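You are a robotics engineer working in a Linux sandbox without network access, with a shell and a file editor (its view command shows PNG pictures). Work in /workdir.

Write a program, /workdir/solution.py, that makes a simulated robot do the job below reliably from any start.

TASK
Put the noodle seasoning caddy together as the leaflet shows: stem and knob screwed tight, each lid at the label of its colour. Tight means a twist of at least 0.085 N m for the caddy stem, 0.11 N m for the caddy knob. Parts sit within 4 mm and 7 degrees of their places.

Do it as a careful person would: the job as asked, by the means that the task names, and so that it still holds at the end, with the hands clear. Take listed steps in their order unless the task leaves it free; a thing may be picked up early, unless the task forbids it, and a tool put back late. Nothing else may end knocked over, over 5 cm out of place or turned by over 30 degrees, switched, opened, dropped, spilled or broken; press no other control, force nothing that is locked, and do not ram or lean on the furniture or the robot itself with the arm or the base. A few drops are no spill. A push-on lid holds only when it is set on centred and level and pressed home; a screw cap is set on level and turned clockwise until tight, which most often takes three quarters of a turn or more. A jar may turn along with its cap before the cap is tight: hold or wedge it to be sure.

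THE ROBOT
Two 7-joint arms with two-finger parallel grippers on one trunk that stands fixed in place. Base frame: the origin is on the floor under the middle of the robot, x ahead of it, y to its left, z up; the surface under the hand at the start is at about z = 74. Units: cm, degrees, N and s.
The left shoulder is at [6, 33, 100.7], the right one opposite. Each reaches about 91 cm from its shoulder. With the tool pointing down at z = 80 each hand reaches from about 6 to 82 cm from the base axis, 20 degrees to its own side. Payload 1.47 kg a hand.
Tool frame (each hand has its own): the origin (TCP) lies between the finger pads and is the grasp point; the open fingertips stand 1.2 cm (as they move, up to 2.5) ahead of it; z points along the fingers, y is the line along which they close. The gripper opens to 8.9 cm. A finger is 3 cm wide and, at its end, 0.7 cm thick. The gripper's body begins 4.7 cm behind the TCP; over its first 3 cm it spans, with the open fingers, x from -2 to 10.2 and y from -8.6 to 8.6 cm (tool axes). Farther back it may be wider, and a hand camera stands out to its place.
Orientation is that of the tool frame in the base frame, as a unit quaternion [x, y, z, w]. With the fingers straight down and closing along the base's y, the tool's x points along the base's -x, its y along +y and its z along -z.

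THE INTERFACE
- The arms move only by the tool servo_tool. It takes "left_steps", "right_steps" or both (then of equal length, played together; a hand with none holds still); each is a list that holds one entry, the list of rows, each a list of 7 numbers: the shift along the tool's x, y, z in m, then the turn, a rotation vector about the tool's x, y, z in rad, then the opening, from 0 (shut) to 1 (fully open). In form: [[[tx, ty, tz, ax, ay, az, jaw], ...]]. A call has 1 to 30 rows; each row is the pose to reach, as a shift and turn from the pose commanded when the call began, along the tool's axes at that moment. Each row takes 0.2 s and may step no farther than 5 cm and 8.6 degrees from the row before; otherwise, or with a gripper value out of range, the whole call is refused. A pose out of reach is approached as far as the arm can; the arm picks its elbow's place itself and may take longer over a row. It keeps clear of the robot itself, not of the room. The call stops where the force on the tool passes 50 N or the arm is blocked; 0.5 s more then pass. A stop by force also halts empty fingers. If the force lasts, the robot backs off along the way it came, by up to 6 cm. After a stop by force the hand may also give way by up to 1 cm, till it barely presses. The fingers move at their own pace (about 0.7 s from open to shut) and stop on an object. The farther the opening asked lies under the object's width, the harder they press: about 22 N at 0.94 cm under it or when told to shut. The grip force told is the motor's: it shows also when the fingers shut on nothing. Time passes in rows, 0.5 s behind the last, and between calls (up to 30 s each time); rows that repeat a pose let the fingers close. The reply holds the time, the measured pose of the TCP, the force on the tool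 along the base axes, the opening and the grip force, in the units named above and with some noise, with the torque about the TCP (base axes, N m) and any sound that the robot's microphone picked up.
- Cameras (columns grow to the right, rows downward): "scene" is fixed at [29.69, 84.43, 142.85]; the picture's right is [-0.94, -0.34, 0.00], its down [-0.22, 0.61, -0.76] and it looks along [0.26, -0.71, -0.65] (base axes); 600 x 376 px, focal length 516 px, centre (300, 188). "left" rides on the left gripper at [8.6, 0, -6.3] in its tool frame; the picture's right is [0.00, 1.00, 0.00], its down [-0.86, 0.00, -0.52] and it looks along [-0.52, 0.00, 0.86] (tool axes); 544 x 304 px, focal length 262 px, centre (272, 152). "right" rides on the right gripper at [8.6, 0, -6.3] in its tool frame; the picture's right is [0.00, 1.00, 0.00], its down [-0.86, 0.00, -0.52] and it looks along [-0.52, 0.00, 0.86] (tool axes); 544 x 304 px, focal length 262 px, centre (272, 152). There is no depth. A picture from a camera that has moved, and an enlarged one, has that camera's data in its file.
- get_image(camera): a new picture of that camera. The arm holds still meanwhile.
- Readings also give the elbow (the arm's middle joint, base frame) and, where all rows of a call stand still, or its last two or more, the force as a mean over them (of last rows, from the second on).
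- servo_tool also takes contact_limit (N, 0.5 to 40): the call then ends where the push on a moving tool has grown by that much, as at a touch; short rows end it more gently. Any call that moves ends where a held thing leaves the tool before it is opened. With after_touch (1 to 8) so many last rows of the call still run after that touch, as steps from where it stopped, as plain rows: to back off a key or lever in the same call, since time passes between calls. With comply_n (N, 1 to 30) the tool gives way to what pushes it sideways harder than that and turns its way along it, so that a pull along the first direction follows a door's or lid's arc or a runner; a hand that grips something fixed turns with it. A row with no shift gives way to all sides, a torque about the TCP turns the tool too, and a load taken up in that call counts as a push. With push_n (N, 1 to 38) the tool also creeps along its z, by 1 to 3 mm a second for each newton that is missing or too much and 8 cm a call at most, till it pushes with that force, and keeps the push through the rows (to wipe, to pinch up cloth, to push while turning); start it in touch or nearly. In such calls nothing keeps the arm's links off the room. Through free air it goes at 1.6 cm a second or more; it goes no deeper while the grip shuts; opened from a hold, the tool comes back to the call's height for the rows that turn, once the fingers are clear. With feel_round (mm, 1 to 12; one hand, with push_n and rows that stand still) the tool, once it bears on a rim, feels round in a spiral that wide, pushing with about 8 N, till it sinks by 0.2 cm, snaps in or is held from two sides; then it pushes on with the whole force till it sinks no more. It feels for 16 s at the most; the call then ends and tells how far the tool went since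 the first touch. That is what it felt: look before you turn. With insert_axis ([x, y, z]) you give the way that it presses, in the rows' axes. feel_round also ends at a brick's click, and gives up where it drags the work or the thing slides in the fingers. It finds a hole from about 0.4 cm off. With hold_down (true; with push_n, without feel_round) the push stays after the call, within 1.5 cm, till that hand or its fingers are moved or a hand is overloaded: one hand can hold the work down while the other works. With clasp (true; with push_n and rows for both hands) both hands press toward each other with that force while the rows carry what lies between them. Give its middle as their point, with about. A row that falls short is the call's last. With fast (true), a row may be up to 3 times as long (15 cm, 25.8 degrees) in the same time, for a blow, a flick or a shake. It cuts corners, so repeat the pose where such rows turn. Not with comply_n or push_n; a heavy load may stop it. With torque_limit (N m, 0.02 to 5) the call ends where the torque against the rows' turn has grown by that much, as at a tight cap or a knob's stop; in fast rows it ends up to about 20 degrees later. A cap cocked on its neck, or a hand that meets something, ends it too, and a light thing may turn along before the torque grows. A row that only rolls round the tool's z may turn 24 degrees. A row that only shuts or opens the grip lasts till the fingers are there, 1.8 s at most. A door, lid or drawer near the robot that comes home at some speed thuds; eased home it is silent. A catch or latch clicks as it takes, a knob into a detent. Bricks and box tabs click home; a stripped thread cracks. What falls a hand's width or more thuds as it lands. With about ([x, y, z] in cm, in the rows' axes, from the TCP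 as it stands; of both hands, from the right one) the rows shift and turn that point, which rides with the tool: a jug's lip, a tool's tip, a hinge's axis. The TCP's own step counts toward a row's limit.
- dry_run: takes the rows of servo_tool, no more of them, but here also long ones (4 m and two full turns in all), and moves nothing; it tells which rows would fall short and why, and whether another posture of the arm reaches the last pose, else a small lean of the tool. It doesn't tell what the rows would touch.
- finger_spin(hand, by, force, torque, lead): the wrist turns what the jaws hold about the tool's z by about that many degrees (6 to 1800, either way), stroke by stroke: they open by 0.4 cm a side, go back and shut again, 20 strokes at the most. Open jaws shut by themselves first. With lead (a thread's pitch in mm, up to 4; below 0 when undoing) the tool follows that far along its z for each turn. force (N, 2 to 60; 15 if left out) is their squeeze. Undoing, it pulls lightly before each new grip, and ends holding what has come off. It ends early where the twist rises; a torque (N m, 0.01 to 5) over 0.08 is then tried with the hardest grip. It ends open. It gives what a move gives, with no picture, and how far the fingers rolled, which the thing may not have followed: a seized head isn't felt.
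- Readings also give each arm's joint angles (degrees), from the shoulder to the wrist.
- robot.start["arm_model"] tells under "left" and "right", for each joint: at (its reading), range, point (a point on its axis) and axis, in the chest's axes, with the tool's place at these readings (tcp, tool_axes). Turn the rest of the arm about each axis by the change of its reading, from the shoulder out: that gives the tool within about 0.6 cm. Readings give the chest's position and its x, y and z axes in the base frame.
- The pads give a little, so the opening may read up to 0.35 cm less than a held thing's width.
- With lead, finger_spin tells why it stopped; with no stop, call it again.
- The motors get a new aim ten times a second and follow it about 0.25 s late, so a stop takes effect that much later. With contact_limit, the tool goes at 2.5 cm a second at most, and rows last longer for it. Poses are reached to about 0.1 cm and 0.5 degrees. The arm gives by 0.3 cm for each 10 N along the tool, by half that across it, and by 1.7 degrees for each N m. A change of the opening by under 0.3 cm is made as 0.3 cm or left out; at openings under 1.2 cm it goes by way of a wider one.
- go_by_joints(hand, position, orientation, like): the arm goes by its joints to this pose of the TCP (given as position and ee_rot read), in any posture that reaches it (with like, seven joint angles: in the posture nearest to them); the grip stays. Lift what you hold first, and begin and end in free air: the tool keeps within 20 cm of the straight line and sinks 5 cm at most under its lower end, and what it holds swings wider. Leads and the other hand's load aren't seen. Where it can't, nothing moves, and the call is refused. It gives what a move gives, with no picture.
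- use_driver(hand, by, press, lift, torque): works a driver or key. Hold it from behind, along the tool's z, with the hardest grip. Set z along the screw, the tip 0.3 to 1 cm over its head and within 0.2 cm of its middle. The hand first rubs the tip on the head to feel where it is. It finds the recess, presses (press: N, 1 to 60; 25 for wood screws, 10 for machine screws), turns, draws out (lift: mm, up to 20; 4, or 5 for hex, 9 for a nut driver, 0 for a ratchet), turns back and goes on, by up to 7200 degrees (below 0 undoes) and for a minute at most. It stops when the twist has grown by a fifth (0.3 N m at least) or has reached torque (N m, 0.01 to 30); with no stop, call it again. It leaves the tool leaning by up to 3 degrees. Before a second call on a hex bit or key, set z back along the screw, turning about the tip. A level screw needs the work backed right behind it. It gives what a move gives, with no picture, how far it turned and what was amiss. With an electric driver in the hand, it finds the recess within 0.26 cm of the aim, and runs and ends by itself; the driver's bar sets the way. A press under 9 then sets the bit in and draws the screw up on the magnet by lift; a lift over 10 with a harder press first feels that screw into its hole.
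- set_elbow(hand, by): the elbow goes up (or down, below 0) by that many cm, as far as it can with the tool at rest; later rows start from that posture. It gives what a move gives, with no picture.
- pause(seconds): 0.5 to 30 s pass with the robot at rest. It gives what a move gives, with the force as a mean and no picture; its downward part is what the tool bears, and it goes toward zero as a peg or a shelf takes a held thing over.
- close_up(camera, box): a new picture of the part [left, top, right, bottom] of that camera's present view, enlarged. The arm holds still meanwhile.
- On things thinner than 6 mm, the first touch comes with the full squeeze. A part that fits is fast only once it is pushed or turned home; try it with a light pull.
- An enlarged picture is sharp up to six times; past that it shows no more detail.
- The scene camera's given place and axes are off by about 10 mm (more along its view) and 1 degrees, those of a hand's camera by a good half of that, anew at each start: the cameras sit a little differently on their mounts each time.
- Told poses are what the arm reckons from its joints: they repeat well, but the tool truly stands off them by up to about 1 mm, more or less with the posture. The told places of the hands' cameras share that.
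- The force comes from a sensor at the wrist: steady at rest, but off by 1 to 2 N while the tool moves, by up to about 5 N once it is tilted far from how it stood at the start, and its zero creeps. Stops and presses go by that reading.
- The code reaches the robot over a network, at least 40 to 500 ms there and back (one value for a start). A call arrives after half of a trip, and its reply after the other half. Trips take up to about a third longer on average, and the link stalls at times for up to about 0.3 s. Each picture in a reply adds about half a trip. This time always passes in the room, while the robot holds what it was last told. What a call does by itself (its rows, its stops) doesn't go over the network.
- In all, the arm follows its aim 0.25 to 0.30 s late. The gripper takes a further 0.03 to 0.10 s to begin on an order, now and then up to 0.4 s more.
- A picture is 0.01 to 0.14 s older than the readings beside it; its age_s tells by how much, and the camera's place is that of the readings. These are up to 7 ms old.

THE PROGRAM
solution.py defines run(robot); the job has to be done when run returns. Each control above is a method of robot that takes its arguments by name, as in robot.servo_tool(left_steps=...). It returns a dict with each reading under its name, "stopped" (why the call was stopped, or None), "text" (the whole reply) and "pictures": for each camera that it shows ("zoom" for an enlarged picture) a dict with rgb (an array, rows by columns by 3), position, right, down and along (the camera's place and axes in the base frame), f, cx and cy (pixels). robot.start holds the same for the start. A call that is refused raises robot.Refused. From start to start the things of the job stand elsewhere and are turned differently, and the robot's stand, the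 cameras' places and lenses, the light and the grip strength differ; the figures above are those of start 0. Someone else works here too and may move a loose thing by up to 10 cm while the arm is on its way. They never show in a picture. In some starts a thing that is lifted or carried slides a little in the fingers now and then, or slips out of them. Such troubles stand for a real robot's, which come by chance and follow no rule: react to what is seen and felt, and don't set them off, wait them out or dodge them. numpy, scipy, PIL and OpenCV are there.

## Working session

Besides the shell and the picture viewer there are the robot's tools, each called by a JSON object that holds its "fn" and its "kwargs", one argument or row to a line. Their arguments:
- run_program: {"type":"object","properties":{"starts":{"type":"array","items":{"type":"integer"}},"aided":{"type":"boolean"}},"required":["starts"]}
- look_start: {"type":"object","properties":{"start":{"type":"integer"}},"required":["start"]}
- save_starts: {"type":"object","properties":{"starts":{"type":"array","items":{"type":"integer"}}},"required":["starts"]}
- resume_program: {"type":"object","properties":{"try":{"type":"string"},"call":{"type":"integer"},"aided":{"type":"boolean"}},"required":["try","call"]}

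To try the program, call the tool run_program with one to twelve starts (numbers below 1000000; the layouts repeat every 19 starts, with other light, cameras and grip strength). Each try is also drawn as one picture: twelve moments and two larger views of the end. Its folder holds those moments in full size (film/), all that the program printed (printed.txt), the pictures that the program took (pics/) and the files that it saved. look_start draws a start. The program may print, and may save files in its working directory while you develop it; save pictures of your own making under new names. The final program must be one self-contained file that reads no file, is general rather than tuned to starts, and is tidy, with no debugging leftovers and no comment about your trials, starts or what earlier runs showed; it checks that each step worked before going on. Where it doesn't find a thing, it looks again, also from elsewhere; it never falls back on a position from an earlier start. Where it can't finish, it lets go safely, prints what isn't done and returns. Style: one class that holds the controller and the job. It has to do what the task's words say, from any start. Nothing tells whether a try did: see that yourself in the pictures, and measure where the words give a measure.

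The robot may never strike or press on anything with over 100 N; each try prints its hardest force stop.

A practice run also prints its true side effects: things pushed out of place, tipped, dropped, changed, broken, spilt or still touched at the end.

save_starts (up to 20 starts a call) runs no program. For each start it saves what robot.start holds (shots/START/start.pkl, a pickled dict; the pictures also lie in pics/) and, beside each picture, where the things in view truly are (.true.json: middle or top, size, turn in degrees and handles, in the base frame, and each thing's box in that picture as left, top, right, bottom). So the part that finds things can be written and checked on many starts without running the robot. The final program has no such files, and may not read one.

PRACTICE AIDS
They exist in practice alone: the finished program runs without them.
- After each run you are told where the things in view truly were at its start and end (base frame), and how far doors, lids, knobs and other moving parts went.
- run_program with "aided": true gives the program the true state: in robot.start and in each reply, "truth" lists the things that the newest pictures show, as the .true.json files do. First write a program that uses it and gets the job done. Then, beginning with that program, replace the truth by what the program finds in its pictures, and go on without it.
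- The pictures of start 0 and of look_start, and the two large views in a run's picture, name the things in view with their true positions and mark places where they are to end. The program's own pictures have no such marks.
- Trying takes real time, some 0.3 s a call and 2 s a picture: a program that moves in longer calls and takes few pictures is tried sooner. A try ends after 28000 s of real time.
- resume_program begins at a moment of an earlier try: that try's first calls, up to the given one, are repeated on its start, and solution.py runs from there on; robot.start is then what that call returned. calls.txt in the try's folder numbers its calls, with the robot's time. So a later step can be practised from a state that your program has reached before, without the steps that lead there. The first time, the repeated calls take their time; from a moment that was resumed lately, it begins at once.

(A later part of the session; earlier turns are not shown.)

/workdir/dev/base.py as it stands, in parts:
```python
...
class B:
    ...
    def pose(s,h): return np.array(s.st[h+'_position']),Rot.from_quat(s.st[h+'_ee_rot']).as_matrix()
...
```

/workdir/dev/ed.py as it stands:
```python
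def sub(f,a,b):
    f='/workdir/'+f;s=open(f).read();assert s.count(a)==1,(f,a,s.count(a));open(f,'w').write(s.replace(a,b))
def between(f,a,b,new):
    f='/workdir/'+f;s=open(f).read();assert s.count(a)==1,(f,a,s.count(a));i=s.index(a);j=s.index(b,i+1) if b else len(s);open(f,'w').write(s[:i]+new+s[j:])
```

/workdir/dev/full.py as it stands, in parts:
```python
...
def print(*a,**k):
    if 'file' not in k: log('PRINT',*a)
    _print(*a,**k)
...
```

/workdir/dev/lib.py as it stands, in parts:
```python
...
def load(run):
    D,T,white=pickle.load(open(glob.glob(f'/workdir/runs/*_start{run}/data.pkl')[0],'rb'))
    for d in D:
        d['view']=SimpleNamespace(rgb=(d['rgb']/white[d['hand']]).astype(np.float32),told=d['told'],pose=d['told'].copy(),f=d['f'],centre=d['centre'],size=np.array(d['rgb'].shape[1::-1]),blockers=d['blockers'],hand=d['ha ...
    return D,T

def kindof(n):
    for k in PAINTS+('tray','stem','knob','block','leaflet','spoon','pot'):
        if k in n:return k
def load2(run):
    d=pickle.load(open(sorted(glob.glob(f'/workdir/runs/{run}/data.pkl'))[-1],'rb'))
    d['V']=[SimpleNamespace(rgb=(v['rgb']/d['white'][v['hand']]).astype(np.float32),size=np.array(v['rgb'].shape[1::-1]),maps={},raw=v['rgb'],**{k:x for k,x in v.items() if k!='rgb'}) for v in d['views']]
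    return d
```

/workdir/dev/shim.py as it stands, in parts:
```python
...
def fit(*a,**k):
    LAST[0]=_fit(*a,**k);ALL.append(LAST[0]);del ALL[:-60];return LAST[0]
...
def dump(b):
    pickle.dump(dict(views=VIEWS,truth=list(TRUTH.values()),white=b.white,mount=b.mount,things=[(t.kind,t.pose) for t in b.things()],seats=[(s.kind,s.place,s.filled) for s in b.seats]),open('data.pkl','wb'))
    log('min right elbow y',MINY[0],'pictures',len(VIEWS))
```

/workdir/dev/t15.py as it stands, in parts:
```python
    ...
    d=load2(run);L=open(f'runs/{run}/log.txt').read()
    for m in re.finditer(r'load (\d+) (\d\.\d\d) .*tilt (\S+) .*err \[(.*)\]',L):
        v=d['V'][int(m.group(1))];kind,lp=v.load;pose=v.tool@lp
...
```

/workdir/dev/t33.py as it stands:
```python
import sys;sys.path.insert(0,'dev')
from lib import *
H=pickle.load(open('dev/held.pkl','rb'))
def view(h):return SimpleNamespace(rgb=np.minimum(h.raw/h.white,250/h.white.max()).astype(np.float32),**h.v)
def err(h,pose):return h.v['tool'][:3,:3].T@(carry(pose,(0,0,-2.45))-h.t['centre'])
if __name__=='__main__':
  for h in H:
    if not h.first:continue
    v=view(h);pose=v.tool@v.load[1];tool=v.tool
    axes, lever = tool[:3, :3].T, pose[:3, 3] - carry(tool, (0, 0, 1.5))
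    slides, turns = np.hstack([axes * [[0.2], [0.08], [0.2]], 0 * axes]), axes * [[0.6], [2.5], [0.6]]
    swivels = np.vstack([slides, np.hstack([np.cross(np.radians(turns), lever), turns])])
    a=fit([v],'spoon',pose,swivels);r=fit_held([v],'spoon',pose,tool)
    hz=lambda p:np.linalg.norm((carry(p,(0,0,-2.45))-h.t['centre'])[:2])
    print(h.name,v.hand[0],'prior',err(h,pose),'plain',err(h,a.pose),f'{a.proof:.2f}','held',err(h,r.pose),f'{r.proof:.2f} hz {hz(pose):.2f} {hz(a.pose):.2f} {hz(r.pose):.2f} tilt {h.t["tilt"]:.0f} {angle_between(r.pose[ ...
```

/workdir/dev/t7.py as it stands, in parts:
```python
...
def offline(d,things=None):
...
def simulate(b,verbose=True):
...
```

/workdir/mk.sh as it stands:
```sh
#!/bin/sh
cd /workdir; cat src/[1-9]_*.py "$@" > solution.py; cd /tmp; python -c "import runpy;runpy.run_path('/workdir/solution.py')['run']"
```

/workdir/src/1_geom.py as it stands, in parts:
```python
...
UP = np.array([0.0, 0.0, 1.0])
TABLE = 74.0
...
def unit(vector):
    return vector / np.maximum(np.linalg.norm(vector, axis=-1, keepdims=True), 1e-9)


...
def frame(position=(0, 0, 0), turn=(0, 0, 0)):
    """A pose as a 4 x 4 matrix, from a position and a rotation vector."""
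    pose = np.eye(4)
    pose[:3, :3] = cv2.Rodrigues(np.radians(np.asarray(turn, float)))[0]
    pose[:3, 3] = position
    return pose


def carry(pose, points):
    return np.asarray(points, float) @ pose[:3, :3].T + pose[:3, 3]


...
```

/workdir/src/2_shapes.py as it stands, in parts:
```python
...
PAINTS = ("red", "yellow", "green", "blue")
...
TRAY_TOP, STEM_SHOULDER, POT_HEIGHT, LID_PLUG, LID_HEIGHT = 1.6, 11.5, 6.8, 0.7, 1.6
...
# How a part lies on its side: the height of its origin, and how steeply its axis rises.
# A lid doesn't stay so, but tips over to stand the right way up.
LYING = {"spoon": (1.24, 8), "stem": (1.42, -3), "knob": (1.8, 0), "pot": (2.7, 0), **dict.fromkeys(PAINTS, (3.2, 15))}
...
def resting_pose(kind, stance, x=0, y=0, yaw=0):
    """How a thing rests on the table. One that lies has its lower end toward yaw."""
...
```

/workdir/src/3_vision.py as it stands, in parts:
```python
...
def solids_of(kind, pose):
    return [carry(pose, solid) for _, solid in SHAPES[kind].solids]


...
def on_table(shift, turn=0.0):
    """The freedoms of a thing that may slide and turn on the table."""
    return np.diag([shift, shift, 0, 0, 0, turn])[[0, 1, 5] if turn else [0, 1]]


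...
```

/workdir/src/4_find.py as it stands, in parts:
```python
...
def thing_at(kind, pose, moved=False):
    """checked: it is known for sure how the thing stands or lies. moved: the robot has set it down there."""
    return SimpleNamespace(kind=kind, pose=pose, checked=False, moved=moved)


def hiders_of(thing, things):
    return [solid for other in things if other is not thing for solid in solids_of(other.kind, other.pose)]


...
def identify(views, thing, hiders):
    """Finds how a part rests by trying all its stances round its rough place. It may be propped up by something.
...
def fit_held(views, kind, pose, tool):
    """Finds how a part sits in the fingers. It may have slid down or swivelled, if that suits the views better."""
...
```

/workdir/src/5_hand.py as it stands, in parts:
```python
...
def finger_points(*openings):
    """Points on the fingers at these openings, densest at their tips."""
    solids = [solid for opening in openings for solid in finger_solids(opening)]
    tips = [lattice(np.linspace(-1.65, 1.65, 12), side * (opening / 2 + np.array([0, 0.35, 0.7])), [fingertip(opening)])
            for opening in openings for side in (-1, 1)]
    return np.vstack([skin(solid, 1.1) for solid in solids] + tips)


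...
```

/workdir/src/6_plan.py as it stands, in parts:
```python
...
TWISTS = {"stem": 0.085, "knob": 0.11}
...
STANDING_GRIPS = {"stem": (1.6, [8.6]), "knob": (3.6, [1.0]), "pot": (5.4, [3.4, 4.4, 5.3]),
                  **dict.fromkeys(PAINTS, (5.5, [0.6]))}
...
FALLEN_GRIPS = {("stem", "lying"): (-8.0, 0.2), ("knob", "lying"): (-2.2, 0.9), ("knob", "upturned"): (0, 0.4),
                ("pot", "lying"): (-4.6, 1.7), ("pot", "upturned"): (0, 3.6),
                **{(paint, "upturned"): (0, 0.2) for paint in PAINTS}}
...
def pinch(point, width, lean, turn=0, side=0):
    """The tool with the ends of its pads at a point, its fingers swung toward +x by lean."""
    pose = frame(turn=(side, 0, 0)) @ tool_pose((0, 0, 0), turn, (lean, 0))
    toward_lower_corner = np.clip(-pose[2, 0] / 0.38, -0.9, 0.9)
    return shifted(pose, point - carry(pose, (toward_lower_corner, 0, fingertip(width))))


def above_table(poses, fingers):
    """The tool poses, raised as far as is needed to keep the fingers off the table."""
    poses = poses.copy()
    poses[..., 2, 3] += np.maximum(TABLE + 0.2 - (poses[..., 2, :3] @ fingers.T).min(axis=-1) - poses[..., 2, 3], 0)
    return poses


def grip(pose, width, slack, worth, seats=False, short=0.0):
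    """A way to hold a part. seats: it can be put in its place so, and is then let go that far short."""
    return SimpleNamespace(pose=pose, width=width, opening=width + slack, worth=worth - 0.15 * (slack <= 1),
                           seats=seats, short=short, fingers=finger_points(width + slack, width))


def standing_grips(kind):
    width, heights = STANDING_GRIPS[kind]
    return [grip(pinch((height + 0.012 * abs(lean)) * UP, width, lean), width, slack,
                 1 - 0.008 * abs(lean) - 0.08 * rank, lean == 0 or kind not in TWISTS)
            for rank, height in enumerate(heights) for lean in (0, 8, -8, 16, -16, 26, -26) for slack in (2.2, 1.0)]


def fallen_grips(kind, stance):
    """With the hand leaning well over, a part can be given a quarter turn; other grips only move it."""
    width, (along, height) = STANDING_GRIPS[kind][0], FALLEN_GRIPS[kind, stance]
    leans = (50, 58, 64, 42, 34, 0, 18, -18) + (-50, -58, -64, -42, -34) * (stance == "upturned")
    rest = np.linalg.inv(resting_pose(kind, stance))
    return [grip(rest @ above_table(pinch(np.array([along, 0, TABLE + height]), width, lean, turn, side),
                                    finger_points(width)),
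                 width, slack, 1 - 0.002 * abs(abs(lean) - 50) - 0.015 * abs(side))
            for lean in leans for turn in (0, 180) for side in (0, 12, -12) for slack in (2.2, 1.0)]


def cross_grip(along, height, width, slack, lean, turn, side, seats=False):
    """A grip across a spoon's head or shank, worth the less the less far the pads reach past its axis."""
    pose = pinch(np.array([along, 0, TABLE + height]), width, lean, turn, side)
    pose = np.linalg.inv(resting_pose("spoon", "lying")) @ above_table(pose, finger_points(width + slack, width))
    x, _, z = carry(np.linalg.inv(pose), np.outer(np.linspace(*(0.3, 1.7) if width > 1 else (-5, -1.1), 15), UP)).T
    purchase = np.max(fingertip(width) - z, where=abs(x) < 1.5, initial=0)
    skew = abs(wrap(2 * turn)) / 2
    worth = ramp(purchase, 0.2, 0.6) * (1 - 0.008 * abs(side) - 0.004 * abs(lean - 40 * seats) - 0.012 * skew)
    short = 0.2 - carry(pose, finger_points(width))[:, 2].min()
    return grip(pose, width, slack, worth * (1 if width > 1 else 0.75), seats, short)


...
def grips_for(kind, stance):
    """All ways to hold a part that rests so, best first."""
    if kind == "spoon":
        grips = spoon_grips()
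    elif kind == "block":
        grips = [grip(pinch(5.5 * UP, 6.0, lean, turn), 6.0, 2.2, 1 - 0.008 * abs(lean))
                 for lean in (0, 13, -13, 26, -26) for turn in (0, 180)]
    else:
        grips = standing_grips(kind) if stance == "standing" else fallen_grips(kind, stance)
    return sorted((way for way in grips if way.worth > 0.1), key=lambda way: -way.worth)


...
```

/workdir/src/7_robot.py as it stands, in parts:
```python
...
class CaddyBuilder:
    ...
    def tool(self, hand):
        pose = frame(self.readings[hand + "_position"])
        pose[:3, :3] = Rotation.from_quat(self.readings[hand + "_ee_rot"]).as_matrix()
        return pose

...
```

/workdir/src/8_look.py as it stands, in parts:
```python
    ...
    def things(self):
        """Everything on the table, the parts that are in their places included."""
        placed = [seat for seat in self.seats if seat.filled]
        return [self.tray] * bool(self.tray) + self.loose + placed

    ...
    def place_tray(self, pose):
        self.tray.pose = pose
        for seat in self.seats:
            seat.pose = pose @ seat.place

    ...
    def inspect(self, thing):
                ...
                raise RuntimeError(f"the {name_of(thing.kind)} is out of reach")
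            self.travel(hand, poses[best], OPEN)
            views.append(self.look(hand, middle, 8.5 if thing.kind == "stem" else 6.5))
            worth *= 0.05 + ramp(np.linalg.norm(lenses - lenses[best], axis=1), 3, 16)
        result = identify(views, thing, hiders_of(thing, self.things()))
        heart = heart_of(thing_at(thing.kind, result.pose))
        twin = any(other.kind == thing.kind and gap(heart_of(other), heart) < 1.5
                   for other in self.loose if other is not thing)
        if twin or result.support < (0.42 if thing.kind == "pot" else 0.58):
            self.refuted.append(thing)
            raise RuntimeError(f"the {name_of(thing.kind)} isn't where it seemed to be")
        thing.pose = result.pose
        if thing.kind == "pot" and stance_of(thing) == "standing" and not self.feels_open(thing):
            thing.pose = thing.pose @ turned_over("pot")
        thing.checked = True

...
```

View /workdir/v/a.png

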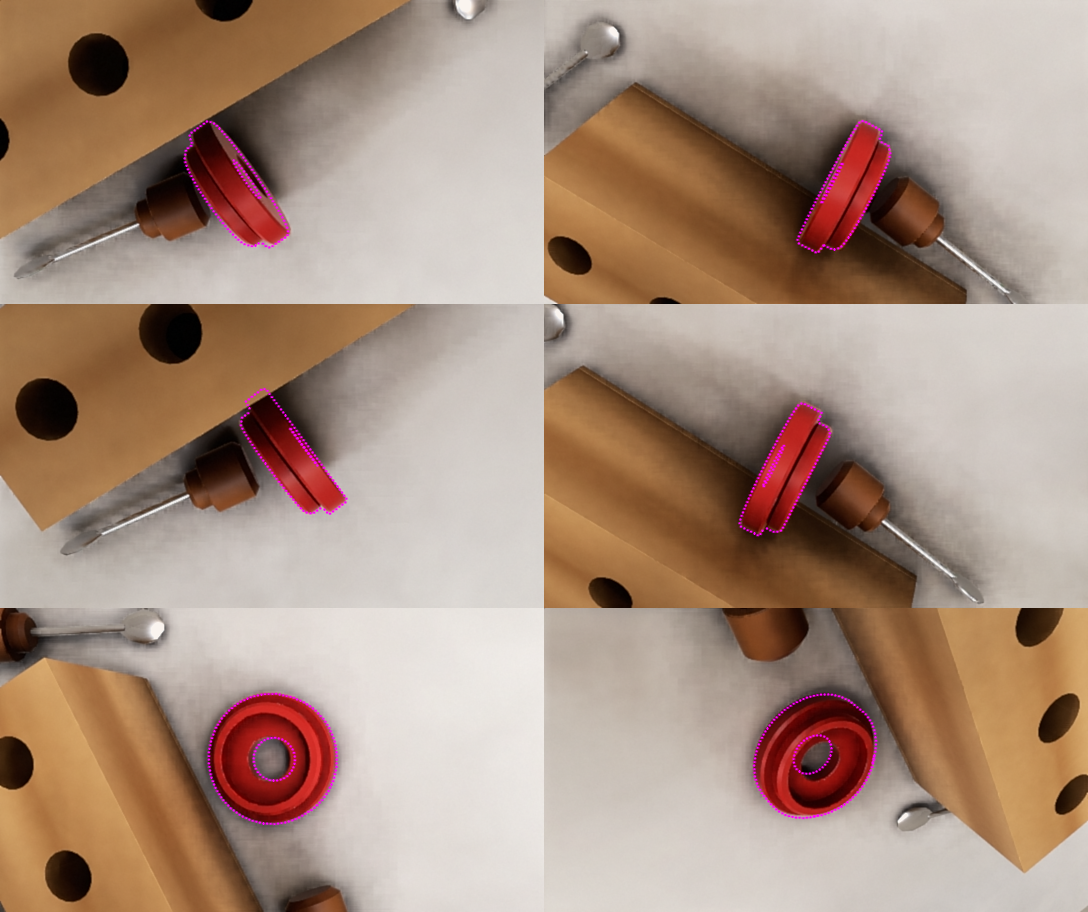

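```bash
cd /workdir && cat > /tmp/p.py <<'EOF'
import sys;sys.path.insert(0,'/workdir/dev')
from ed import *
between('src/6_plan.py','def standing_grips(kind):','def cross_grip','''def standing_grips(kind):
    """With the hand leaning well over, a part can be fetched from far off, but not be put in its place."""
    width, heights = STANDING_GRIPS[kind]
    return [grip(pinch((height + 0.012 * abs(lean)) * UP, width, lean), width, slack,
                 1 - 0.008 * abs(lean) - 0.08 * rank, abs(lean) < (1 if kind in TWISTS else 30))
            for rank, height in enumerate(heights) for lean in (0, 8, -8, 16, -16, 26, -26, 36, 46, 56)
            for slack in (2.2, 1.0)]


def fallen_grips(kind, stance):
    """With the hand leaning well over, a part can be given a quarter turn; other grips only move it."""
    width, (along, height) = STANDING_GRIPS[kind][0], FALLEN_GRIPS[kind, stance]
    leans = (50, 58, 64, 42, 34, 0, 18, -18, -34, -50) + (-58, -64, -42) * (stance == "upturned")
    rest = np.linalg.inv(resting_pose(kind, stance))
    return [grip(rest @ above_table(pinch(np.array([along, 0, TABLE + height]), width, lean, turn, side),
                                    finger_points(width)),
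                 width, slack, 1 - 0.002 * abs(abs(lean) - 50) - 0.015 * abs(side))
            for lean in leans for turn in (0, 180) for side in (0, 12, -12, 26, -26) for slack in (2.2, 1.0)]


def face_grips():
    """Grips by its two faces for a lid that stands on its rim. Set down aslant, it tips over the right way up."""
    top = frame((0.9, 0, LID_HEIGHT / 2), (0, 90, 0))
    return [grip(frame(turn=lean * UP) @ top @ pinch(np.zeros(3), LID_HEIGHT, 0, turn), LID_HEIGHT, slack,
                 1 - 0.005 * abs(lean))
            for lean in (0, 15, -15, 30, -30, 45, -45) for turn in (90, -90) for slack in (2.2, 1.0)]


''')
sub('src/6_plan.py','''                 for lean in (0, 13, -13, 26, -26) for turn in (0, 180)]
    else:
''','''                 for lean in (0, 13, -13, 26, -26) for turn in (0, 180)]
    elif kind in PAINTS and stance == "lying":
        grips = face_grips()
    else:
''')
sub('src/8_look.py','''result.support < (0.42 if thing.kind == "pot" else 0.58)''','''result.support < (0.42 if thing.kind in ("pot", *PAINTS) else 0.58)''')
sub('src/2_shapes.py','''# A lid doesn't stay so, but tips over to stand the right way up.''','''# A lid that is let go so tips over to stand the right way up.''')
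EOF
python /tmp/p.py
cat > dev/t46.py <<'EOF'
import sys;sys.path.insert(0,'dev')
from t7 import *
def state(run,i):
    d=load2(run);V=d['V'];things=V[i].things;n=[j for j,t in enumerate(things) if t[0]=='stem' and t[1][2,3]>75]
    loose=things[:n[0]] if n else things;placed=things[n[0]:] if n else []
    b=offline(dict(d,things=V[16].things));b.tray=thing_at(*loose[0]);b.place_tray(b.tray.pose);b.loose=[thing_at(*t) for t in loose[1:]]
    for s in b.seats:s.filled=s.done=any(k==s.kind and np.linalg.norm(p[:3,3]-s.pose[:3,3])<1 for k,p in placed)
    return b,V
if __name__=='__main__':
    b,V=state('025_start58',64);print(simulate(b))
    b,V=state('025_start63',93);t=[t for t in b.loose if t.kind=='red'][0];t.pose=identify(V[92:94],t,hiders_of(t,b.things())).pose;print(simulate(b))
EOF
python dev/t46.py
```

```text
pot [82.14 65.09] left SHIFT [69. 51.] worth 0.54 w 5.4 open 7.6 z 80.2 yaw -10 lean [35. -6.] 0.4
pot [69. 51.] left SEAT [53.03 30.88] worth 0.65 w 5.4 open 7.6 z 80.1 yaw 90 lean [ -0. -26.] 0.3
green [56.67  8.89] left SEAT [60.91 21.5 ] worth 1.00 w 5.5 open 7.7 z 76.8 yaw -30 lean [0. 0.] 0.3
blue [44.55  4.68] left SEAT [61.66 30.13] worth 0.93 w 5.5 open 7.7 z 77.0 yaw -40 lean [-6.  5.] 0.2
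yellow [40.86 13.47] right SEAT [52.28 22.25] worth 0.93 w 5.5 open 7.7 z 77.0 yaw -20 lean [ 8. -3.] 0.2
red [58.52  0.48] left SEAT [53.03 30.88] worth 0.89 w 5.5 open 7.7 z 77.0 yaw 20 lean [8. 3.] 0.1
spoon [ 67.44 -18.61] right SHIFT [57. -6.] worth 0.70 w 2.5 open 4.3 z 77.2 yaw -80 lean [-10.   7.] 4.7
spoon [57. -6.] left SEAT [60.91 21.5 ] worth 0.89 w 2.5 open 4.3 z 77.2 yaw 60 lean [20. 35.] 0.2
spoon [68.71  5.07] left SHIFT [54.  6.] worth 0.31 w 2.8 open 4.6 z 77.8 yaw 91 lean [ 1. -7.] 3.4
spoon [54.  6.] left SEAT [61.66 30.13] worth 0.89 w 2.5 open 4.3 z 77.5 yaw 28 lean [24. 22.] 0.1
spoon [ 79.32 -10.6 ] right SHIFT [54.  0.] worth 0.30 w 2.5 open 4.3 z 77.4 yaw -34 lean [10. 15.] 1.8
spoon [54.  0.] left SEAT [52.28 22.25] worth 0.90 w 2.5 open 4.3 z 77.5 yaw -87 lean [ -7. -40.] 0.1
spoon [79.29 -5.19] right SHIFT [60.  3.] worth 0.41 w 2.8 open 4.6 z 78.0 yaw 13 lean [17.  2.] 0.8
spoon [60.  3.] left SEAT [53.03 30.88] worth 0.88 w 2.5 open 4.3 z 77.2 yaw 60 lean [16. 28.] 0.1
['po>:54', 'po:65', 'gr:100', 'bl:93', 'yeR:93', 're:89', 'sp>R:70', 'sp:89', 'sp>e:31', 'sp:89', 'sp>R:30', 'sp:90', 'sp>Re:41', 'sp:88']
red [ 63.46 -18.48] right SHIFT [ 57. -12.] worth 0.80 w 1.6 open 3.8 z 80.2 yaw 6 lean [-0.  0.] 0.2
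red [ 57. -12.] right SEAT [53.1  13.56] worth 0.99 w 5.5 open 7.7 z 76.8 yaw 20 lean [0. 0.] 0.1
spoon [72.22  8.56] right SEAT [60.45  3.76] worth 0.94 w 2.5 open 4.3 z 77.2 yaw 74 lean [ 9. 31.] 0.2
spoon [ 79.59 -22.81] right SHIFT [72.  0.] worth 0.76 w 2.5 open 4.3 z 77.3 yaw 45 lean [14.  2.] 3.3
spoon [72.  0.] left SEAT [61.68 12.33] worth 0.98 w 2.5 open 4.3 z 77.2 yaw -90 lean [ -0. -40.] 0.1
spoon [ 70.69 -33.93] right SHIFT [54. -9.] worth 0.36 w 2.8 open 4.6 z 78.0 yaw -108 lean [-0. -4.] 2.6
spoon [54. -9.] left SEAT [51.88  4.99] worth 0.94 w 2.5 open 4.3 z 77.2 yaw 30 lean [28. 16.] 0.1
spoon [ 63.97 -15.76] left SHIFT [75.  0.] worth 0.34 w 2.8 open 4.6 z 77.4 yaw -8 lean [22.  3.] 1.5
spoon [75.  0.] left SEAT [53.1  13.56] worth 0.98 w 2.5 open 4.3 z 77.2 yaw 30 lean [35. 20.] 0.0
['re>R:80', 'reR:99', 'spR:94', 'sp>R:76', 'sp:98', 'sp>Re:36', 'sp:94', 'sp>e:34', 'sp:98']
```

```bash
cd /workdir && sed -n 1,60p runs/025_start66/log.txt | cut -c1-200 | grep -v inspect; cat dev/t34.py
```

```text
[37]   tray [0, 7] True 0.44 (array([52.45, 16.63]), np.float64(63.0), array([-0.45, -0.47,  0.  ]))
[37] recognise [0, 7] missing [] tray(52,17) leaflet(72,17) block(61,-20) red(50,-13) yellow(31,1) green(49,-2) blue(35,-19) pot(38,36) pot(32,19) pot(52,42) pot(38,54) knob(57,34) spoon(65,-12) spoon
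[72] mount left [ 0.01 -0.3   1.16] [-0.02 -0.46 -0.03]
[128] mount right [ 0.13 -0.53 -0.25] [ 0.81 -0.26 -0.04]
[128]   tray [0, 7] True 0.60 (array([53.03, 17.06]), np.float64(63.4), array([ 0.13, -0.04,  0.  ]))
[128] recognise [0, 7] missing [] tray(53,17) leaflet(72,16) block(62,-19) red(51,-12) yellow(32,2) green(50,-2) blue(35,-19) pot(53,42) pot(38,36) pot(38,55) pot(32,20) knob(58,34) spoon(46,-22) spoo
[147]   ELBOW servo_tool [  1.31 -40.1  129.22] model [ -3.07 -35.44 116.3 ] tool [ 42.39 -23.31  93.33] 60 [10.  2.] bend 45 [ 41.3 -25.4 -25.4 147.9 -15.7  46.  -33.2]
[199] PLAN stem stan [58.07 -4.44] right SEAT [53.03 17.06] worth 1.00 w 1.6 open 3.8 z 85.1 yaw 30 lean [0. 0.] call 107
[209]   refit stem [31] True 0.90 [58.13 -4.38 74.  ] err [ 0.13  0.02 -0.05]
[219]   shut 1.59 [58.1  -4.43 85.16] [-0.4, 0.1, 0.4]
[229]   load 33 0.83 d [-0.16  0.16 -0.67] tilt 0.0 w 1.59 err [0.05 0.1  0.62]
[229]   tray [34] True 0.77 (array([53.13, 17.21]), np.float64(62.4), array([0.23, 0.11, 0.  ]))
[237]   down True [53.09 17.27 76.79] [-1.1, -0.6, 0.3]
[254]   wiggle None [53.03 17.38 76.6 ] [0.0, -5.7, 8.6]
[256]   press (5,) {} [53.03 17.4  76.6 ] [2.0, -3.1, 4.5]
[263]   load 36 0.77 d [-0.04  0.02 -0.28] tilt 0.0 w 1.59 err [0.11 0.15 0.74]
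[263]   tray [37] True 0.68 (array([52.71, 17.52]), np.float64(61.8), array([0.21, 0.12, 0.  ]))
[271]   down True [52.73 17.42 76.86] [-0.2, 0.0, 0.4]
[288]   wiggle None [52.8  17.57 76.63] [-0.6, -5.2, 7.6]
[290]   press (5,) {} [52.78 17.56 76.63] [0.2, -3.3, 4.2]
[297]   load 39 0.74 d [ 0.09  0.   -0.08] tilt 0.0 w 1.59 err [0.06 0.16 0.59]
[297]   tray [40] True 0.68 (array([52.68, 17.72]), np.float64(63.0), array([0.18, 0.12, 0.  ]))
[305]   down True [52.57 17.75 76.7 ] [-0.2, 0.5, 0.5]
[322]   wiggle None [52.54 17.58 76.49] [1.3, -0.8, 8.3]
[324]   press (5,) {} [52.53 17.58 76.49] [3.0, 1.2, 3.3]
[325] PRINT Setback: the stem won't go into its place
[335]   load 42 0.97 d [ 0.23 -0.06  0.03] tilt 0.0 w 1.55 err [0.29 0.05 0.3 ]
[341]   down True [58.23 -4.46 74.34] [0.3, 0.0, 0.3]
[374]   tray [43, 50] True 0.57 (array([52.18, 17.21]), np.float64(63.7), array([ 0.08, -0.09,  0.  ]))
[374]   seats --------------
[374] recognise [43, 50] missing [] tray(52,17) leaflet(72,17) block(62,-19) red(51,-12) yellow(32,2) green(50,-2) blue(35,-19) pot(53,42) pot(38,36) pot(38,55) pot(32,20) knob(58,34) spoon(46,-22) sp
[391] PLAN stem stan [57.95 -4.58] left SEAT [52.18 17.21] worth 1.00 w 1.6 open 3.8 z 85.1 yaw -40 lean [0. 0.] call 200
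[400]   refit stem [54] True 0.93 [58.01 -4.6  74.  ] err [ 0.01 -0.   -0.05]
[410]   shut 1.55 [57.97 -4.61 85.09] [1.0, 0.5, -0.4]
[420]   load 56 0.63 d [-0.08  0.05 -0.32] tilt 0.0 w 1.55 err [ 0.03 -0.02  0.3 ]
[420]   tray [57] True 0.96 (array([52.08, 17.23]), np.float64(63.8), array([-0.02, -0.07,  0.  ]))
[428]   down True [52.05 17.2  76.45] [-0.1, 0.3, -0.8]
[445]   wiggle None [52.33 17.33 76.26] [-1.4, 2.6, 6.0]
[447]   press (5,) {} [52.33 17.33 76.26] [-0.8, 2.4, 4.6]
[460]   shut 1.55 [52.31 17.31 87.28] [0.4, 0.4, -0.4]
[528]   spin 1080.0 [52.31 17.39 87.12]
[530]   shut 1.55 [52.31 17.39 87.12] [0.6, -0.2, -0.9]
[573]   call finger_spin the twist at the wrist rose to the torque asked for []
[573]   spin 467.0 [52.24 17.48 86.97]
[574]   shut 1.55 [52.24 17.48 86.97] [0.2, 0.0, -0.4]
[578]   twist 0.17 [52.24 17.48 86.97]
[581] PLAN knob stan [57.97 33.71] left SEAT [52.08 17.23] worth 0.96 w 3.6 open 5.8 z 77.5 yaw 0 lean [0. 0.] call 235
[585]   refit knob [59] True 0.99 [58.   33.73 74.  ] err [ 0.1  -0.07  0.  ]
[595]   shut 3.55 [57.97 33.69 77.54] [0.3, -0.4, -0.2]
[604]   load 60 0.80 d [-0.14  0.05 -0.03] tilt 0.0 w 3.55 err [ 0.02 -0.04 -0.  ]
[604]   tray [61] True 0.98 (array([52.34, 17.46]), np.float64(62.3), array([ 0.04, -0.04,  0.  ]))
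[604]   refit stem [62] True 0.66 [52.35 17.43 75.6 ] err [ 0.05 -0.07 -0.05]
[612]   down True [52.35 17.43 87.75] [0.3, -0.6, -0.6]
[614]   press (5,) {} [52.36 17.42 87.75] [-2.6, 0.6, 4.9]
[626]   shut 3.55 [52.4  17.42 91.06] [0.1, -0.5, -0.7]
import sys;sys.path.insert(0,'dev')
from t33 import *
def new(views, kind, pose, tool):
    axes, lever = tool[:3, :3].T, pose[:3, 3] - carry(tool, (0, 0, 1.5))
    slides, turns = np.hstack([axes * [[0.2], [0.08], [0.2]], 0 * axes]), axes * [[0.6], [2.5], [0.6]]
    swivels = np.hstack([np.cross(np.radians(turns), lever), turns])
    usual = np.vstack([np.r_[0.2 * pose[:3, 2], 0, 0, 0], slides[1], swivels]) if kind == "spoon" else slides
    result = fit(views, kind, pose, usual)
    for rough, lead in ((usual, 0.02), (3 * np.array([slides[0], slides[2], swivels[1]]), 0.15)):
        starts = [fit(views, kind, shifted(pose, -depth * UP), rough).pose for depth in (0, 0.5, 1.0, 1.5, 2.0)]
        other = max((fit(views, kind, start, usual) for start in starts), key=lambda match: match.proof)
        if other.proof > result.proof + lead:
            result = other
    return result
E=[]
for h in H:
    if not h.first:continue
    v=view(h);pose=v.tool@v.load[1];tool=v.tool
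    a=fit_held([v],'spoon',pose,tool);r=new([v],'spoon',pose,tool)
    hz=lambda p:np.linalg.norm((carry(p,(0,0,-2.45))-h.t['centre'])[:2])
    tl=lambda p:angle_between(p[:3,2],UP)-h.t['tilt']
    E.append([hz(pose),hz(a.pose),hz(r.pose),abs(tl(pose)),abs(tl(a.pose)),abs(tl(r.pose)),a.support,r.support])
    if hz(r.pose)>.25 or abs(tl(r.pose))>2.5:print(h.name,v.hand,err(h,r.pose),np.array(E[-1]))
E=np.array(E);print(E.mean(0),E.max(0),E.min(0),sep='\n')
```

```bash
cd /workdir && for f in runs/02[0-5]_*/log.txt; do awk -v f=$f '/PLAN stem/{p=1} p&&/  load/{print f, $0; p=0}' $f; done | sed 's/runs.//; s/.log.txt//' | cut -c1-140
```

```text
021_start21 [195]   load 33 0.73 d [-0.12 -0.01  0.09] tilt 0.0 w 1.56 err [-0.01 -0.11 -0.08]
021_start24 [188]   load 33 0.62 d [-0.12  0.11  0.  ] tilt 0.0 w 1.6 err [ 0.03 -0.08 -0.08]
021_start25 [192]   load 33 0.66 d [-0.21  0.22  0.02] tilt 0.0 w 1.59 err [ 0.19  0.17 -0.  ]
021_start27 [262]   load 38 0.69 d [-0.21  0.    0.18] tilt 0.0 w 1.56 err [ 0.1  -0.09 -0.23]
021_start28 [236]   load 45 0.72 d [-0.26  0.06  0.19] tilt 0.0 w 1.56 err [ 0.06 -0.11 -0.18]
021_start29 [200]   load 33 0.75 d [-0.12 -0.01 -0.02] tilt 0.0 w 1.59 err [-0.01 -0.16  0.01]
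021_start30 [198]   load 33 0.68 d [-0.18  0.04  0.43] tilt 0.0 w 1.55 err [ 0.11 -0.07 -0.17]
021_start32 [207]   load 33 0.76 d [-0.02 -0.02 -0.19] tilt 0.0 w 1.6 err [0.01 0.04 0.22]
021_start33 [174]   load 33 0.68 d [ 0.06 -0.15 -0.25] tilt 0.0 w 1.6 err [-0.17 -0.14  0.22]
021_start35 [182]   load 33 0.59 d [-0.05  0.02 -0.04] tilt 0.0 w 1.59 err [ 0.03 -0.03  0.1 ]
023_start28 [177]   load 33 0.74 d [-0.15  0.1  -0.15] tilt 0.0 w 1.6 err [0.01 0.1  0.16]
023_start29 [275]   load 45 0.82 d [-0.1  -0.01  0.03] tilt 0.0 w 1.59 err [-0.11 -0.09  0.01]
023_start33 [176]   load 33 0.64 d [ 0.04 -0.21 -0.24] tilt 0.0 w 1.6 err [-0.15 -0.12  0.24]
024_start38 [230]   load 33 0.69 d [-0.18  0.08  0.17] tilt 0.0 w 1.57 err [-0.02 -0.22 -0.12]
024_start44 [225]   load 33 0.68 d [ 0.01 -0.21 -0.25] tilt 0.0 w 1.59 err [-0.   -0.1   0.27]
024_start50 [252]   load 33 0.86 d [-0.05 -0.02  0.06] tilt 0.0 w 1.61 err [ 0.08  0.02 -0.08]
024_start50 [300]   load 39 0.81 d [-0.2   0.01  0.15] tilt 0.0 w 1.61 err [ 0.08 -0.1  -0.09]
025_start38 [230]   load 33 0.72 d [-0.17  0.02  0.04] tilt 0.0 w 1.57 err [-0.12 -0.23  0.02]
025_start58 [212]   load 33 0.74 d [-0.21  0.08  0.03] tilt 0.0 w 1.6 err [ 0.04 -0.14 -0.12]
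025_start59 [248]   load 33 0.70 d [-0.19 -0.04  0.06] tilt 0.0 w 1.57 err [-0.   -0.16 -0.14]
025_start60 [294]   load 39 0.71 d [-0.2  -0.01 -0.  ] tilt 0.0 w 1.56 err [-0.05 -0.17 -0.03]
025_start61 [255]   load 33 0.74 d [-0.22 -0.17 -0.03] tilt 0.0 w 1.56 err [ 0.12 -0.17 -0.03]
025_start62 [215]   load 33 0.68 d [-0.19  0.    0.07] tilt 0.0 w 1.6 err [-0.02 -0.16 -0.06]
025_start63 [218]   load 33 0.53 d [0.16 0.04 0.05] tilt 0.0 w 1.6 err [-0.08 -0.02 -0.06]
025_start64 [298]   load 38 0.74 d [-0.17 -0.07  0.05] tilt 0.0 w 1.59 err [-0.02 -0.17 -0.06]
025_start65 [249]   load 38 0.74 d [-0.18  0.01  0.1 ] tilt 0.0 w 1.57 err [ 0.06 -0.07 -0.14]
025_start66 [229]   load 33 0.83 d [-0.16  0.16 -0.67] tilt 0.0 w 1.59 err [0.05 0.1  0.62]
025_start66 [420]   load 56 0.63 d [-0.08  0.05 -0.32] tilt 0.0 w 1.55 err [ 0.03 -0.02  0.3 ]
```

```bash
cd /workdir && cat dev/t33.py | head -40; cat > dev/t47.py <<'EOF'
import sys,re,os;sys.path.insert(0,'dev')
from lib import *
f='dev/held2.pkl';C=pickle.load(open(f,'rb')) if os.path.exists(f) else {}
for r in sorted(glob.glob('runs/02[1-9]_*/data.pkl')+glob.glob('runs/0[3-9]*/data.pkl')):
    n=r.split('/')[1]
    if n in C:continue
    d=load2(n);C[n]=[];first=False
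    if not d['V'][0].truth:continue
    for l in open(r.replace('data.pkl','log.txt')):
        if 'PLAN' in l:first='SEAT' in l
        m=re.search(r'  load (\d+) ',l)
        if not m or not first:continue
        first=False;i=int(m.group(1));v=d['V'][i];kind=v.load[0]
        if kind=='spoon':continue
        V=d['V'][i-(kind=='stem'):i+1];w=d['V'][i+1]
        for x in V+[w]:x.rgb=None
        C[n].append(SimpleNamespace(name=f'{n}:{i}',kind=kind,V=V,wide=w,white=d['white'][v.hand]))
pickle.dump(C,open(f,'wb'))
H=[h for n in C for h in C[n]]
def prep(h):
    for v in h.V+[h.wide]:v.rgb=(v.raw/h.white).astype(np.float32)
def mid(kind,pose):return carry(pose,{'tray':(0,0,1.5),'stem':(0,0,6.25),'knob':(0,0,1.7),'pot':(0,0,3.4)}.get(kind,(0,0,.8)))
def terr(h,kind,pose):
    c=mid(kind,pose);L=[c-np.array(t['centre']) for v in h.V+[h.wide] for t in v.truth if kindof(t['name'])==kind]
    return min(L,key=np.linalg.norm) if L else np.full(3,np.nan)
if __name__=='__main__':print(len(H),Counter(h.kind for h in H))
EOF
python dev/t47.py
```

```text
import sys;sys.path.insert(0,'dev')
from lib import *
H=pickle.load(open('dev/held.pkl','rb'))
def view(h):return SimpleNamespace(rgb=np.minimum(h.raw/h.white,250/h.white.max()).astype(np.float32),**h.v)
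def err(h,pose):return h.v['tool'][:3,:3].T@(carry(pose,(0,0,-2.45))-h.t['centre'])
if __name__=='__main__':
  for h in H:
    if not h.first:continue
    v=view(h);pose=v.tool@v.load[1];tool=v.tool
    axes, lever = tool[:3, :3].T, pose[:3, 3] - carry(tool, (0, 0, 1.5))
    slides, turns = np.hstack([axes * [[0.2], [0.08], [0.2]], 0 * axes]), axes * [[0.6], [2.5], [0.6]]
    swivels = np.vstack([slides, np.hstack([np.cross(np.radians(turns), lever), turns])])
    a=fit([v],'spoon',pose,swivels);r=fit_held([v],'spoon',pose,tool)
    hz=lambda p:np.linalg.norm((carry(p,(0,0,-2.45))-h.t['centre'])[:2])
    print(h.name,v.hand[0],'prior',err(h,pose),'plain',err(h,a.pose),f'{a.proof:.2f}','held',err(h,r.pose),f'{r.proof:.2f} hz {hz(pose):.2f} {hz(a.pose):.2f} {hz(r.pose):.2f} tilt {h.t["tilt"]:.0f} {angle_between(r.pose[:3,2],UP):.0f}')
255 Counter({'pot': 103, 'stem': 27, 'knob': 26, 'green': 25, 'blue': 25, 'yellow': 25, 'red': 24})
```

```bash
cd /workdir && cat > dev/t48.py <<'EOF'
import sys;sys.path.insert(0,'dev')
from t47 import *
R={}
for h in H:
    prep(h);v=h.V[-1];tool=v.tool;pose=tool@v.load[1];kind=h.kind
    w=h.wide;w.blockers=list(w.blockers)+solids_of(kind,tool@w.load[1])
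    tr=[p for k,p in w.things if k=='tray'][0]
    hid=[s for k,p in w.things if k not in('tray','leaflet','block') and p[2,3]>75.5 for s in solids_of(k,p)]
    t=fit([w],'tray',tr,on_table(.4,2),hid);te=terr(h,'tray',t.pose)*(1,1,0)
    a=fit_held(h.V,kind,pose,tool)
    flat=unit(tool[:3,:2].T*(1,1,0))*[[.2],[.08]]
    b=fit(h.V,kind,pose,np.hstack([flat,0*flat]))
    e0,ea,eb=(terr(h,kind,p) for p in (pose,a.pose,b.pose))
    row=[np.hypot(*e0[:2]),e0[2],np.hypot(*(ea-te)[:2]),ea[2],np.hypot(*(eb-te)[:2]),a.proof,b.proof,a.support,b.support]
    R.setdefault('lid' if kind in PAINTS else kind,[]).append(row)
    if abs(e0[2])>.2 or abs(ea[2])>.2 or max(row[2],row[4])>.25:print(h.name,kind,v.hand[0],np.array(row))
for k in R:print(k,'\n',np.nanmean(np.abs(R[k]),0),'\n',np.nanmax(np.abs(R[k]),0))
EOF
python dev/t48.py
```

```text
021_start21:42 pot l [ 0.3   0.02  0.04 -0.08  0.88  0.6   0.29  0.81  0.59]
021_start21:46 pot l [ 0.23 -0.06  0.08 -0.14  0.52  0.56  0.25  0.85  0.63]
021_start21:50 pot l [ 0.18 -0.    0.04 -0.09  0.77  0.55  0.25  0.79  0.63]
021_start25:54 pot l [ 0.03  0.01  0.36 -0.26  0.21  0.33  0.28  0.65  0.5 ]
021_start27:38 stem l [ 0.15 -0.05  0.17 -0.23  0.1   0.57  0.53  0.69  0.72]
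021_start27:47 pot l [ 0.24 -0.05  0.06 -0.13  0.37  0.54  0.28  0.76  0.57]
021_start27:51 pot l [ 0.31 -0.    0.09 -0.1   0.75  0.41  0.21  0.67  0.43]
021_start27:55 pot l [ 0.31  0.05  0.04 -0.07  0.73  0.53  0.28  0.8   0.54]
021_start27:59 pot l [ 0.23 -0.02  0.11 -0.13  0.59  0.44  0.23  0.73  0.47]
021_start27:79 green l [ 0.12 -0.19  0.12 -0.28  0.07  0.54  0.5   0.72  0.65]
021_start28:58 pot l [ 0.22  0.82  0.05 -0.02  0.23  0.34  0.34  0.61  0.41]
021_start28:66 pot l [ 0.04 -0.    0.36 -0.31  0.38  0.48  0.27  0.74  0.46]
021_start29:42 pot l [0.1  0.02 0.2  0.   0.36 0.58 0.46 0.81 0.61]
021_start29:58 blue l [0.09 0.65 0.04 0.15 0.26 0.69 0.32 0.94 0.4 ]
021_start30:33 stem l [ 0.09  0.27  0.12 -0.17  0.05  0.57  0.48  0.68  0.61]
021_start30:37 knob l [ 0.03  0.45  0.14 -0.03  0.18  0.8   0.4   0.93  0.44]
021_start30:42 pot l [ 0.31 -0.05  0.11 -0.03  0.51  0.49  0.21  0.77  0.49]
021_start30:46 pot l [ 0.22  0.01  0.13 -0.08  0.47  0.37  0.19  0.58  0.46]
021_start32:33 stem l [0.07 0.03 0.02 0.22 0.07 0.62 0.6  0.76 0.8 ]
021_start33:33 stem r [ 0.06 -0.03  0.07  0.22  0.06  0.52  0.51  0.68  0.68]
021_start33:42 pot r [ 0.13 -0.04  0.19  0.14  0.35  0.31  0.31  0.55  0.53]
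021_start33:46 pot l [ 0.23 -0.04  0.06 -0.07  0.59  0.36  0.17  0.55  0.37]
021_start33:82 green r [ 0.13 -0.03  0.03  0.2   0.2   0.67  0.28  0.96  0.39]
021_start35:42 pot l [ 0.15 -0.02  0.08 -0.09  0.46  0.41  0.26  0.65  0.57]
021_start35:66 green r [ 0.19 -0.03  0.18  0.09  0.31  0.53  0.37  0.7   0.52]
023_start28:46 pot l [ 0.2  -0.    0.01 -0.09  0.56  0.4   0.29  0.55  0.53]
023_start28:54 pot l [ 0.08  0.03  0.31 -0.34  0.22  0.41  0.32  0.68  0.5 ]
023_start33:33 stem r [0.04 0.   0.05 0.24 0.11 0.57 0.46 0.64 0.56]
023_start33:42 pot r [0.08 0.   0.25 0.15 0.29 0.32 0.3  0.52 0.52]
023_start33:50 pot l [ 0.19  0.    0.15 -0.06  0.55  0.46  0.26  0.72  0.51]
024_start38:58 pot l [ 0.15  0.01  0.7  -0.22  0.35  0.48  0.29  0.71  0.37]
024_start38:68 pot l [ 0.5   0.03  0.09 -0.06  0.62  0.46  0.3   0.7   0.54]
024_start38:80 red l [0.1  0.07 0.29 0.04 0.31 0.68 0.65 0.92 0.9 ]
024_start38:88 yellow l [ 0.16  0.04  0.25 -0.03  0.26  0.52  0.5   0.73  0.73]
024_start44:33 stem r [0.13 0.02 0.05 0.27 0.12 0.56 0.5  0.68 0.66]
024_start44:62 pot l [ 0.27 -0.01  0.03 -0.1   0.65  0.41  0.28  0.66  0.58]
024_start44:70 pot l [ 0.15  0.01  0.3  -0.34  0.31  0.3   0.24  0.57  0.42]
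024_start50:64 pot l [ 0.27 -0.01  0.05 -0.1   0.72  0.54  0.3   0.76  0.59]
025_start38:54 pot l [ 0.5   2.15  0.15 -0.14  0.15  0.51  0.26  0.68  0.27]
025_start38:72 pot l [ 0.22  0.21  0.01 -0.06  0.27  0.49  0.36  0.72  0.39]
025_start60:72 red r [ 0.16 -0.01  0.1   0.19  0.3   0.54  0.32  0.77  0.52]
025_start61:42 pot l [ 0.24 -0.04  0.26  0.12  0.1   0.49  0.44  0.85  0.78]
025_start62:66 pot l [ 0.09  0.01  0.37 -0.32  0.15  0.37  0.38  0.66  0.63]
025_start63:46 pot l [ 0.24  2.61  0.11 -0.05  0.16  0.46  0.31  0.66  0.55]
025_start63:54 pot l [ 0.08  0.45  0.31 -0.2   0.22  0.38  0.27  0.73  0.5 ]
025_start64:63 pot l [0.31 0.1  0.07 0.03 0.58 0.61 0.36 0.84 0.65]
025_start64:67 pot l [0.23 0.05 0.04 0.01 0.37 0.6  0.41 0.81 0.74]
025_start64:79 red r [ 0.29 -0.02  0.13  0.19  0.29  0.53  0.28  0.74  0.4 ]
025_start64:87 blue r [0.18 0.06 0.2  0.21 0.08 0.62 0.45 0.83 0.59]
025_start66:33 stem r [ 0.17 -0.05  0.18  0.63  0.17  0.66  0.58  0.83  0.72]
025_start66:56 stem l [ 0.06 -0.02  0.07  0.3   0.09  0.55  0.5   0.63  0.59]
025_start66:65 pot l [ 0.28 -0.01  0.22 -0.34  0.13  0.49  0.43  0.8   0.73]
025_start66:89 red r [ 0.08 -0.01  0.11  0.23  0.28  0.66  0.31  0.84  0.45]
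025_start66:93 blue r [ 0.3  -0.03  0.22  0.26  0.15  0.57  0.35  0.74  0.35]
stem 
 [0.09 0.04 0.11 0.13 0.1  0.58 0.54 0.7  0.69] 
 [0.18 0.27 0.18 0.63 0.17 0.66 0.6  0.83 0.81]
knob 
 [0.08 0.05 0.09 0.03 0.1  0.76 0.63 0.89 0.74] 
 [0.18 0.45 0.18 0.12 0.23 0.86 0.9  1.   1.  ]
pot 
 [0.2  0.09 0.11 0.08 0.2  0.48 0.41 0.73 0.64] 
 [0.5  2.61 0.7  0.34 0.88 0.71 0.7  0.95 0.96]
lid 
 [0.1  0.04 0.11 0.07 0.12 0.62 0.53 0.84 0.73] 
 [0.3  0.65 0.29 0.28 0.31 0.78 0.76 0.99 0.98]
```

```bash
cd /workdir && cat > /tmp/p.py <<'EOF'
import sys;sys.path.insert(0,'/workdir/dev')
from ed import *
sub('src/4_find.py','''        if other.proof > result.proof + lead:
            result = other
    return result
''','''        if other.proof > result.proof + lead:
            result = other
    if kind == "stem" and result.pose[2, 3] > pose[2, 3]:  # its height shows badly, and it can't have slid up
        result = fit(views, kind, pose, slides[:2])
    return result
''')
EOF
python /tmp/p.py; python dev/t48.py | grep -A2 stem | grep -v pot | tail -22; ./mk.sh dev/shim.py dev/full.py; cat dev/an.py; ls runs/025_start63; grep -n "" runs/025_start63/calls.txt | sed -n 425,445p | cut -c1-150
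```

```text
021_start27:38 stem l [ 0.15 -0.05  0.17 -0.23  0.1   0.57  0.53  0.69  0.72]
--
021_start30:33 stem l [ 0.09  0.27  0.12 -0.17  0.05  0.57  0.48  0.68  0.61]
021_start30:37 knob l [ 0.03  0.45  0.14 -0.03  0.18  0.8   0.4   0.93  0.44]
--
stem 
 [0.09 0.04 0.12 0.06 0.1  0.56 0.54 0.7  0.69] 
 [0.18 0.27 0.18 0.23 0.17 0.65 0.6  0.82 0.81]
import sys,re,glob
import numpy as np
for f in sorted(sum([glob.glob(f'/workdir/runs/{a}*/log.txt') for a in sys.argv[1:]],[])):
    print('==',f.split('/')[-2]);tw=[];hm=[];wg=0;mn=[]
    for l in open(f):
        l=l.rstrip();m=re.search(r'err \[([^\]]*)\]',l);e=np.array(m.group(1).split(),float) if m else np.zeros(3)
        if ' twist ' in l and 'call' not in l:tw.append(l.split()[2]);continue
        if '  home' in l:hm.append(l.split()[2]);continue
        if 'wiggle' in l:wg+=1;continue
        if ' mount ' in l:continue
        if 'finger_spin the twist' in l:continue
        s=re.search(r'(?:load \d+|True|\]) (\d\.\d\d) ',l);s=float(s.group(1)) if s and ('load' in l or 'refit' in l or 'inspect' in l) else 1
        w=re.search(r'worth (\S+)',l)
        if any(k in l for k in('PRINT','DROP','  call ','] False','SHIFTX','Error','File','check')) and not('PLAN' in l and 'SHIFT' not in l) or np.linalg.norm(e)>0.42 or s<0.55 or w and float(w.group(1))<0.3 or 'missing [\'' in l:print(' ',re.sub(' +',' ',l)[:170])
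    print('  twists',*tw,'homes',*hm,'wiggles',wg)
calls.txt
data.pkl
film
film.png
log.txt
pics
printed.txt
solution.py
425:425 1037.6 s servo_tool
426:426 1037.6 s get_image
427:427 1039.6 s go_by_joints
428:428 1039.7 s get_image
429:429 1041.0 s go_by_joints
430:430 1041.1 s get_image
431:431 1043.0 s go_by_joints
432:432 1043.1 s get_image
433:433 1052.6 s servo_tool
434:434 1052.6 s close_up
435:435 1058.2 s servo_tool
436:436 1059.5 s set_elbow
437:437 1059.6 s close_up
438:438 1061.6 s servo_tool
439:439 1064.5 s go_by_joints
440:440 1066.0 s servo_tool
441:441 1067.7 s go_by_joints
442:442 1069.3 s servo_tool
443:443 1069.4 s get_image
444:444 1072.2 s go_by_joints
445:445 1072.3 s get_image
```

```bash
cd /workdir && ls dev; grep -l "resum\|runs/" dev/e*.py; sed -n 410,424p runs/025_start63/calls.txt
```

```text
an.py
bad0.pkl
bad1.pkl
base.py
cache_014_start0.pkl
cache_014_start2.pkl
cache_014_start4.pkl
cache_014_start7.pkl
cache_old1.pkl
cache_old12.pkl
cache_old16.pkl
cache_old17.pkl
cache_old3.pkl
cache_old5.pkl
cache_old6.pkl
cal.pkl
e1.py
e10.py
e2.py
e3.py
e4.py
e5.py
e6.py
e7.py
e8.py
e9.py
ed.py
fit0.py
fk.py
full.py
gv.py
held.pkl
held2.pkl
insp.pkl
lib.py
loads.pkl
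m0.npy
m1.npy
mounts.pkl
ov.py
pm.py
prof.py
room.py
sets
sets.py
shim.py
sv.py
sv2.py
t1.py
t10.py
t11.py
t12.py
t13.py
t14.py
t15.py
t16.py
t17.py
t18.py
t19.py
t2.py
t20.py
t21.py
t22.py
t23.py
t24.py
t25.py
t26.py
t27.py
t28.py
t29.py
t3.py
t30.py
t31.py
t32.py
t33.py
t34.py
t35.py
t36.py
t37.py
t38.py
t39.py
t4.py
t40.py
t41.py
t42.py
t43.py
t44.py
t45.py
t45b.py
t46.py
t47.py
t48.py
t5.py
t6.py
t7.py
t8.py
t9.py
410 1016.1 s servo_tool
411 1019.3 s go_by_joints
412 1020.6 s servo_tool
413 1022.4 s go_by_joints
414 1024.1 s servo_tool
415 1024.2 s get_image
416 1026.1 s go_by_joints
417 1026.2 s get_image
418 1027.8 s go_by_joints
419 1027.9 s get_image
420 1030.1 s go_by_joints
421 1030.2 s get_image
422 1032.2 s go_by_joints
423 1033.8 s servo_tool
424 1035.9 s go_by_joints
```

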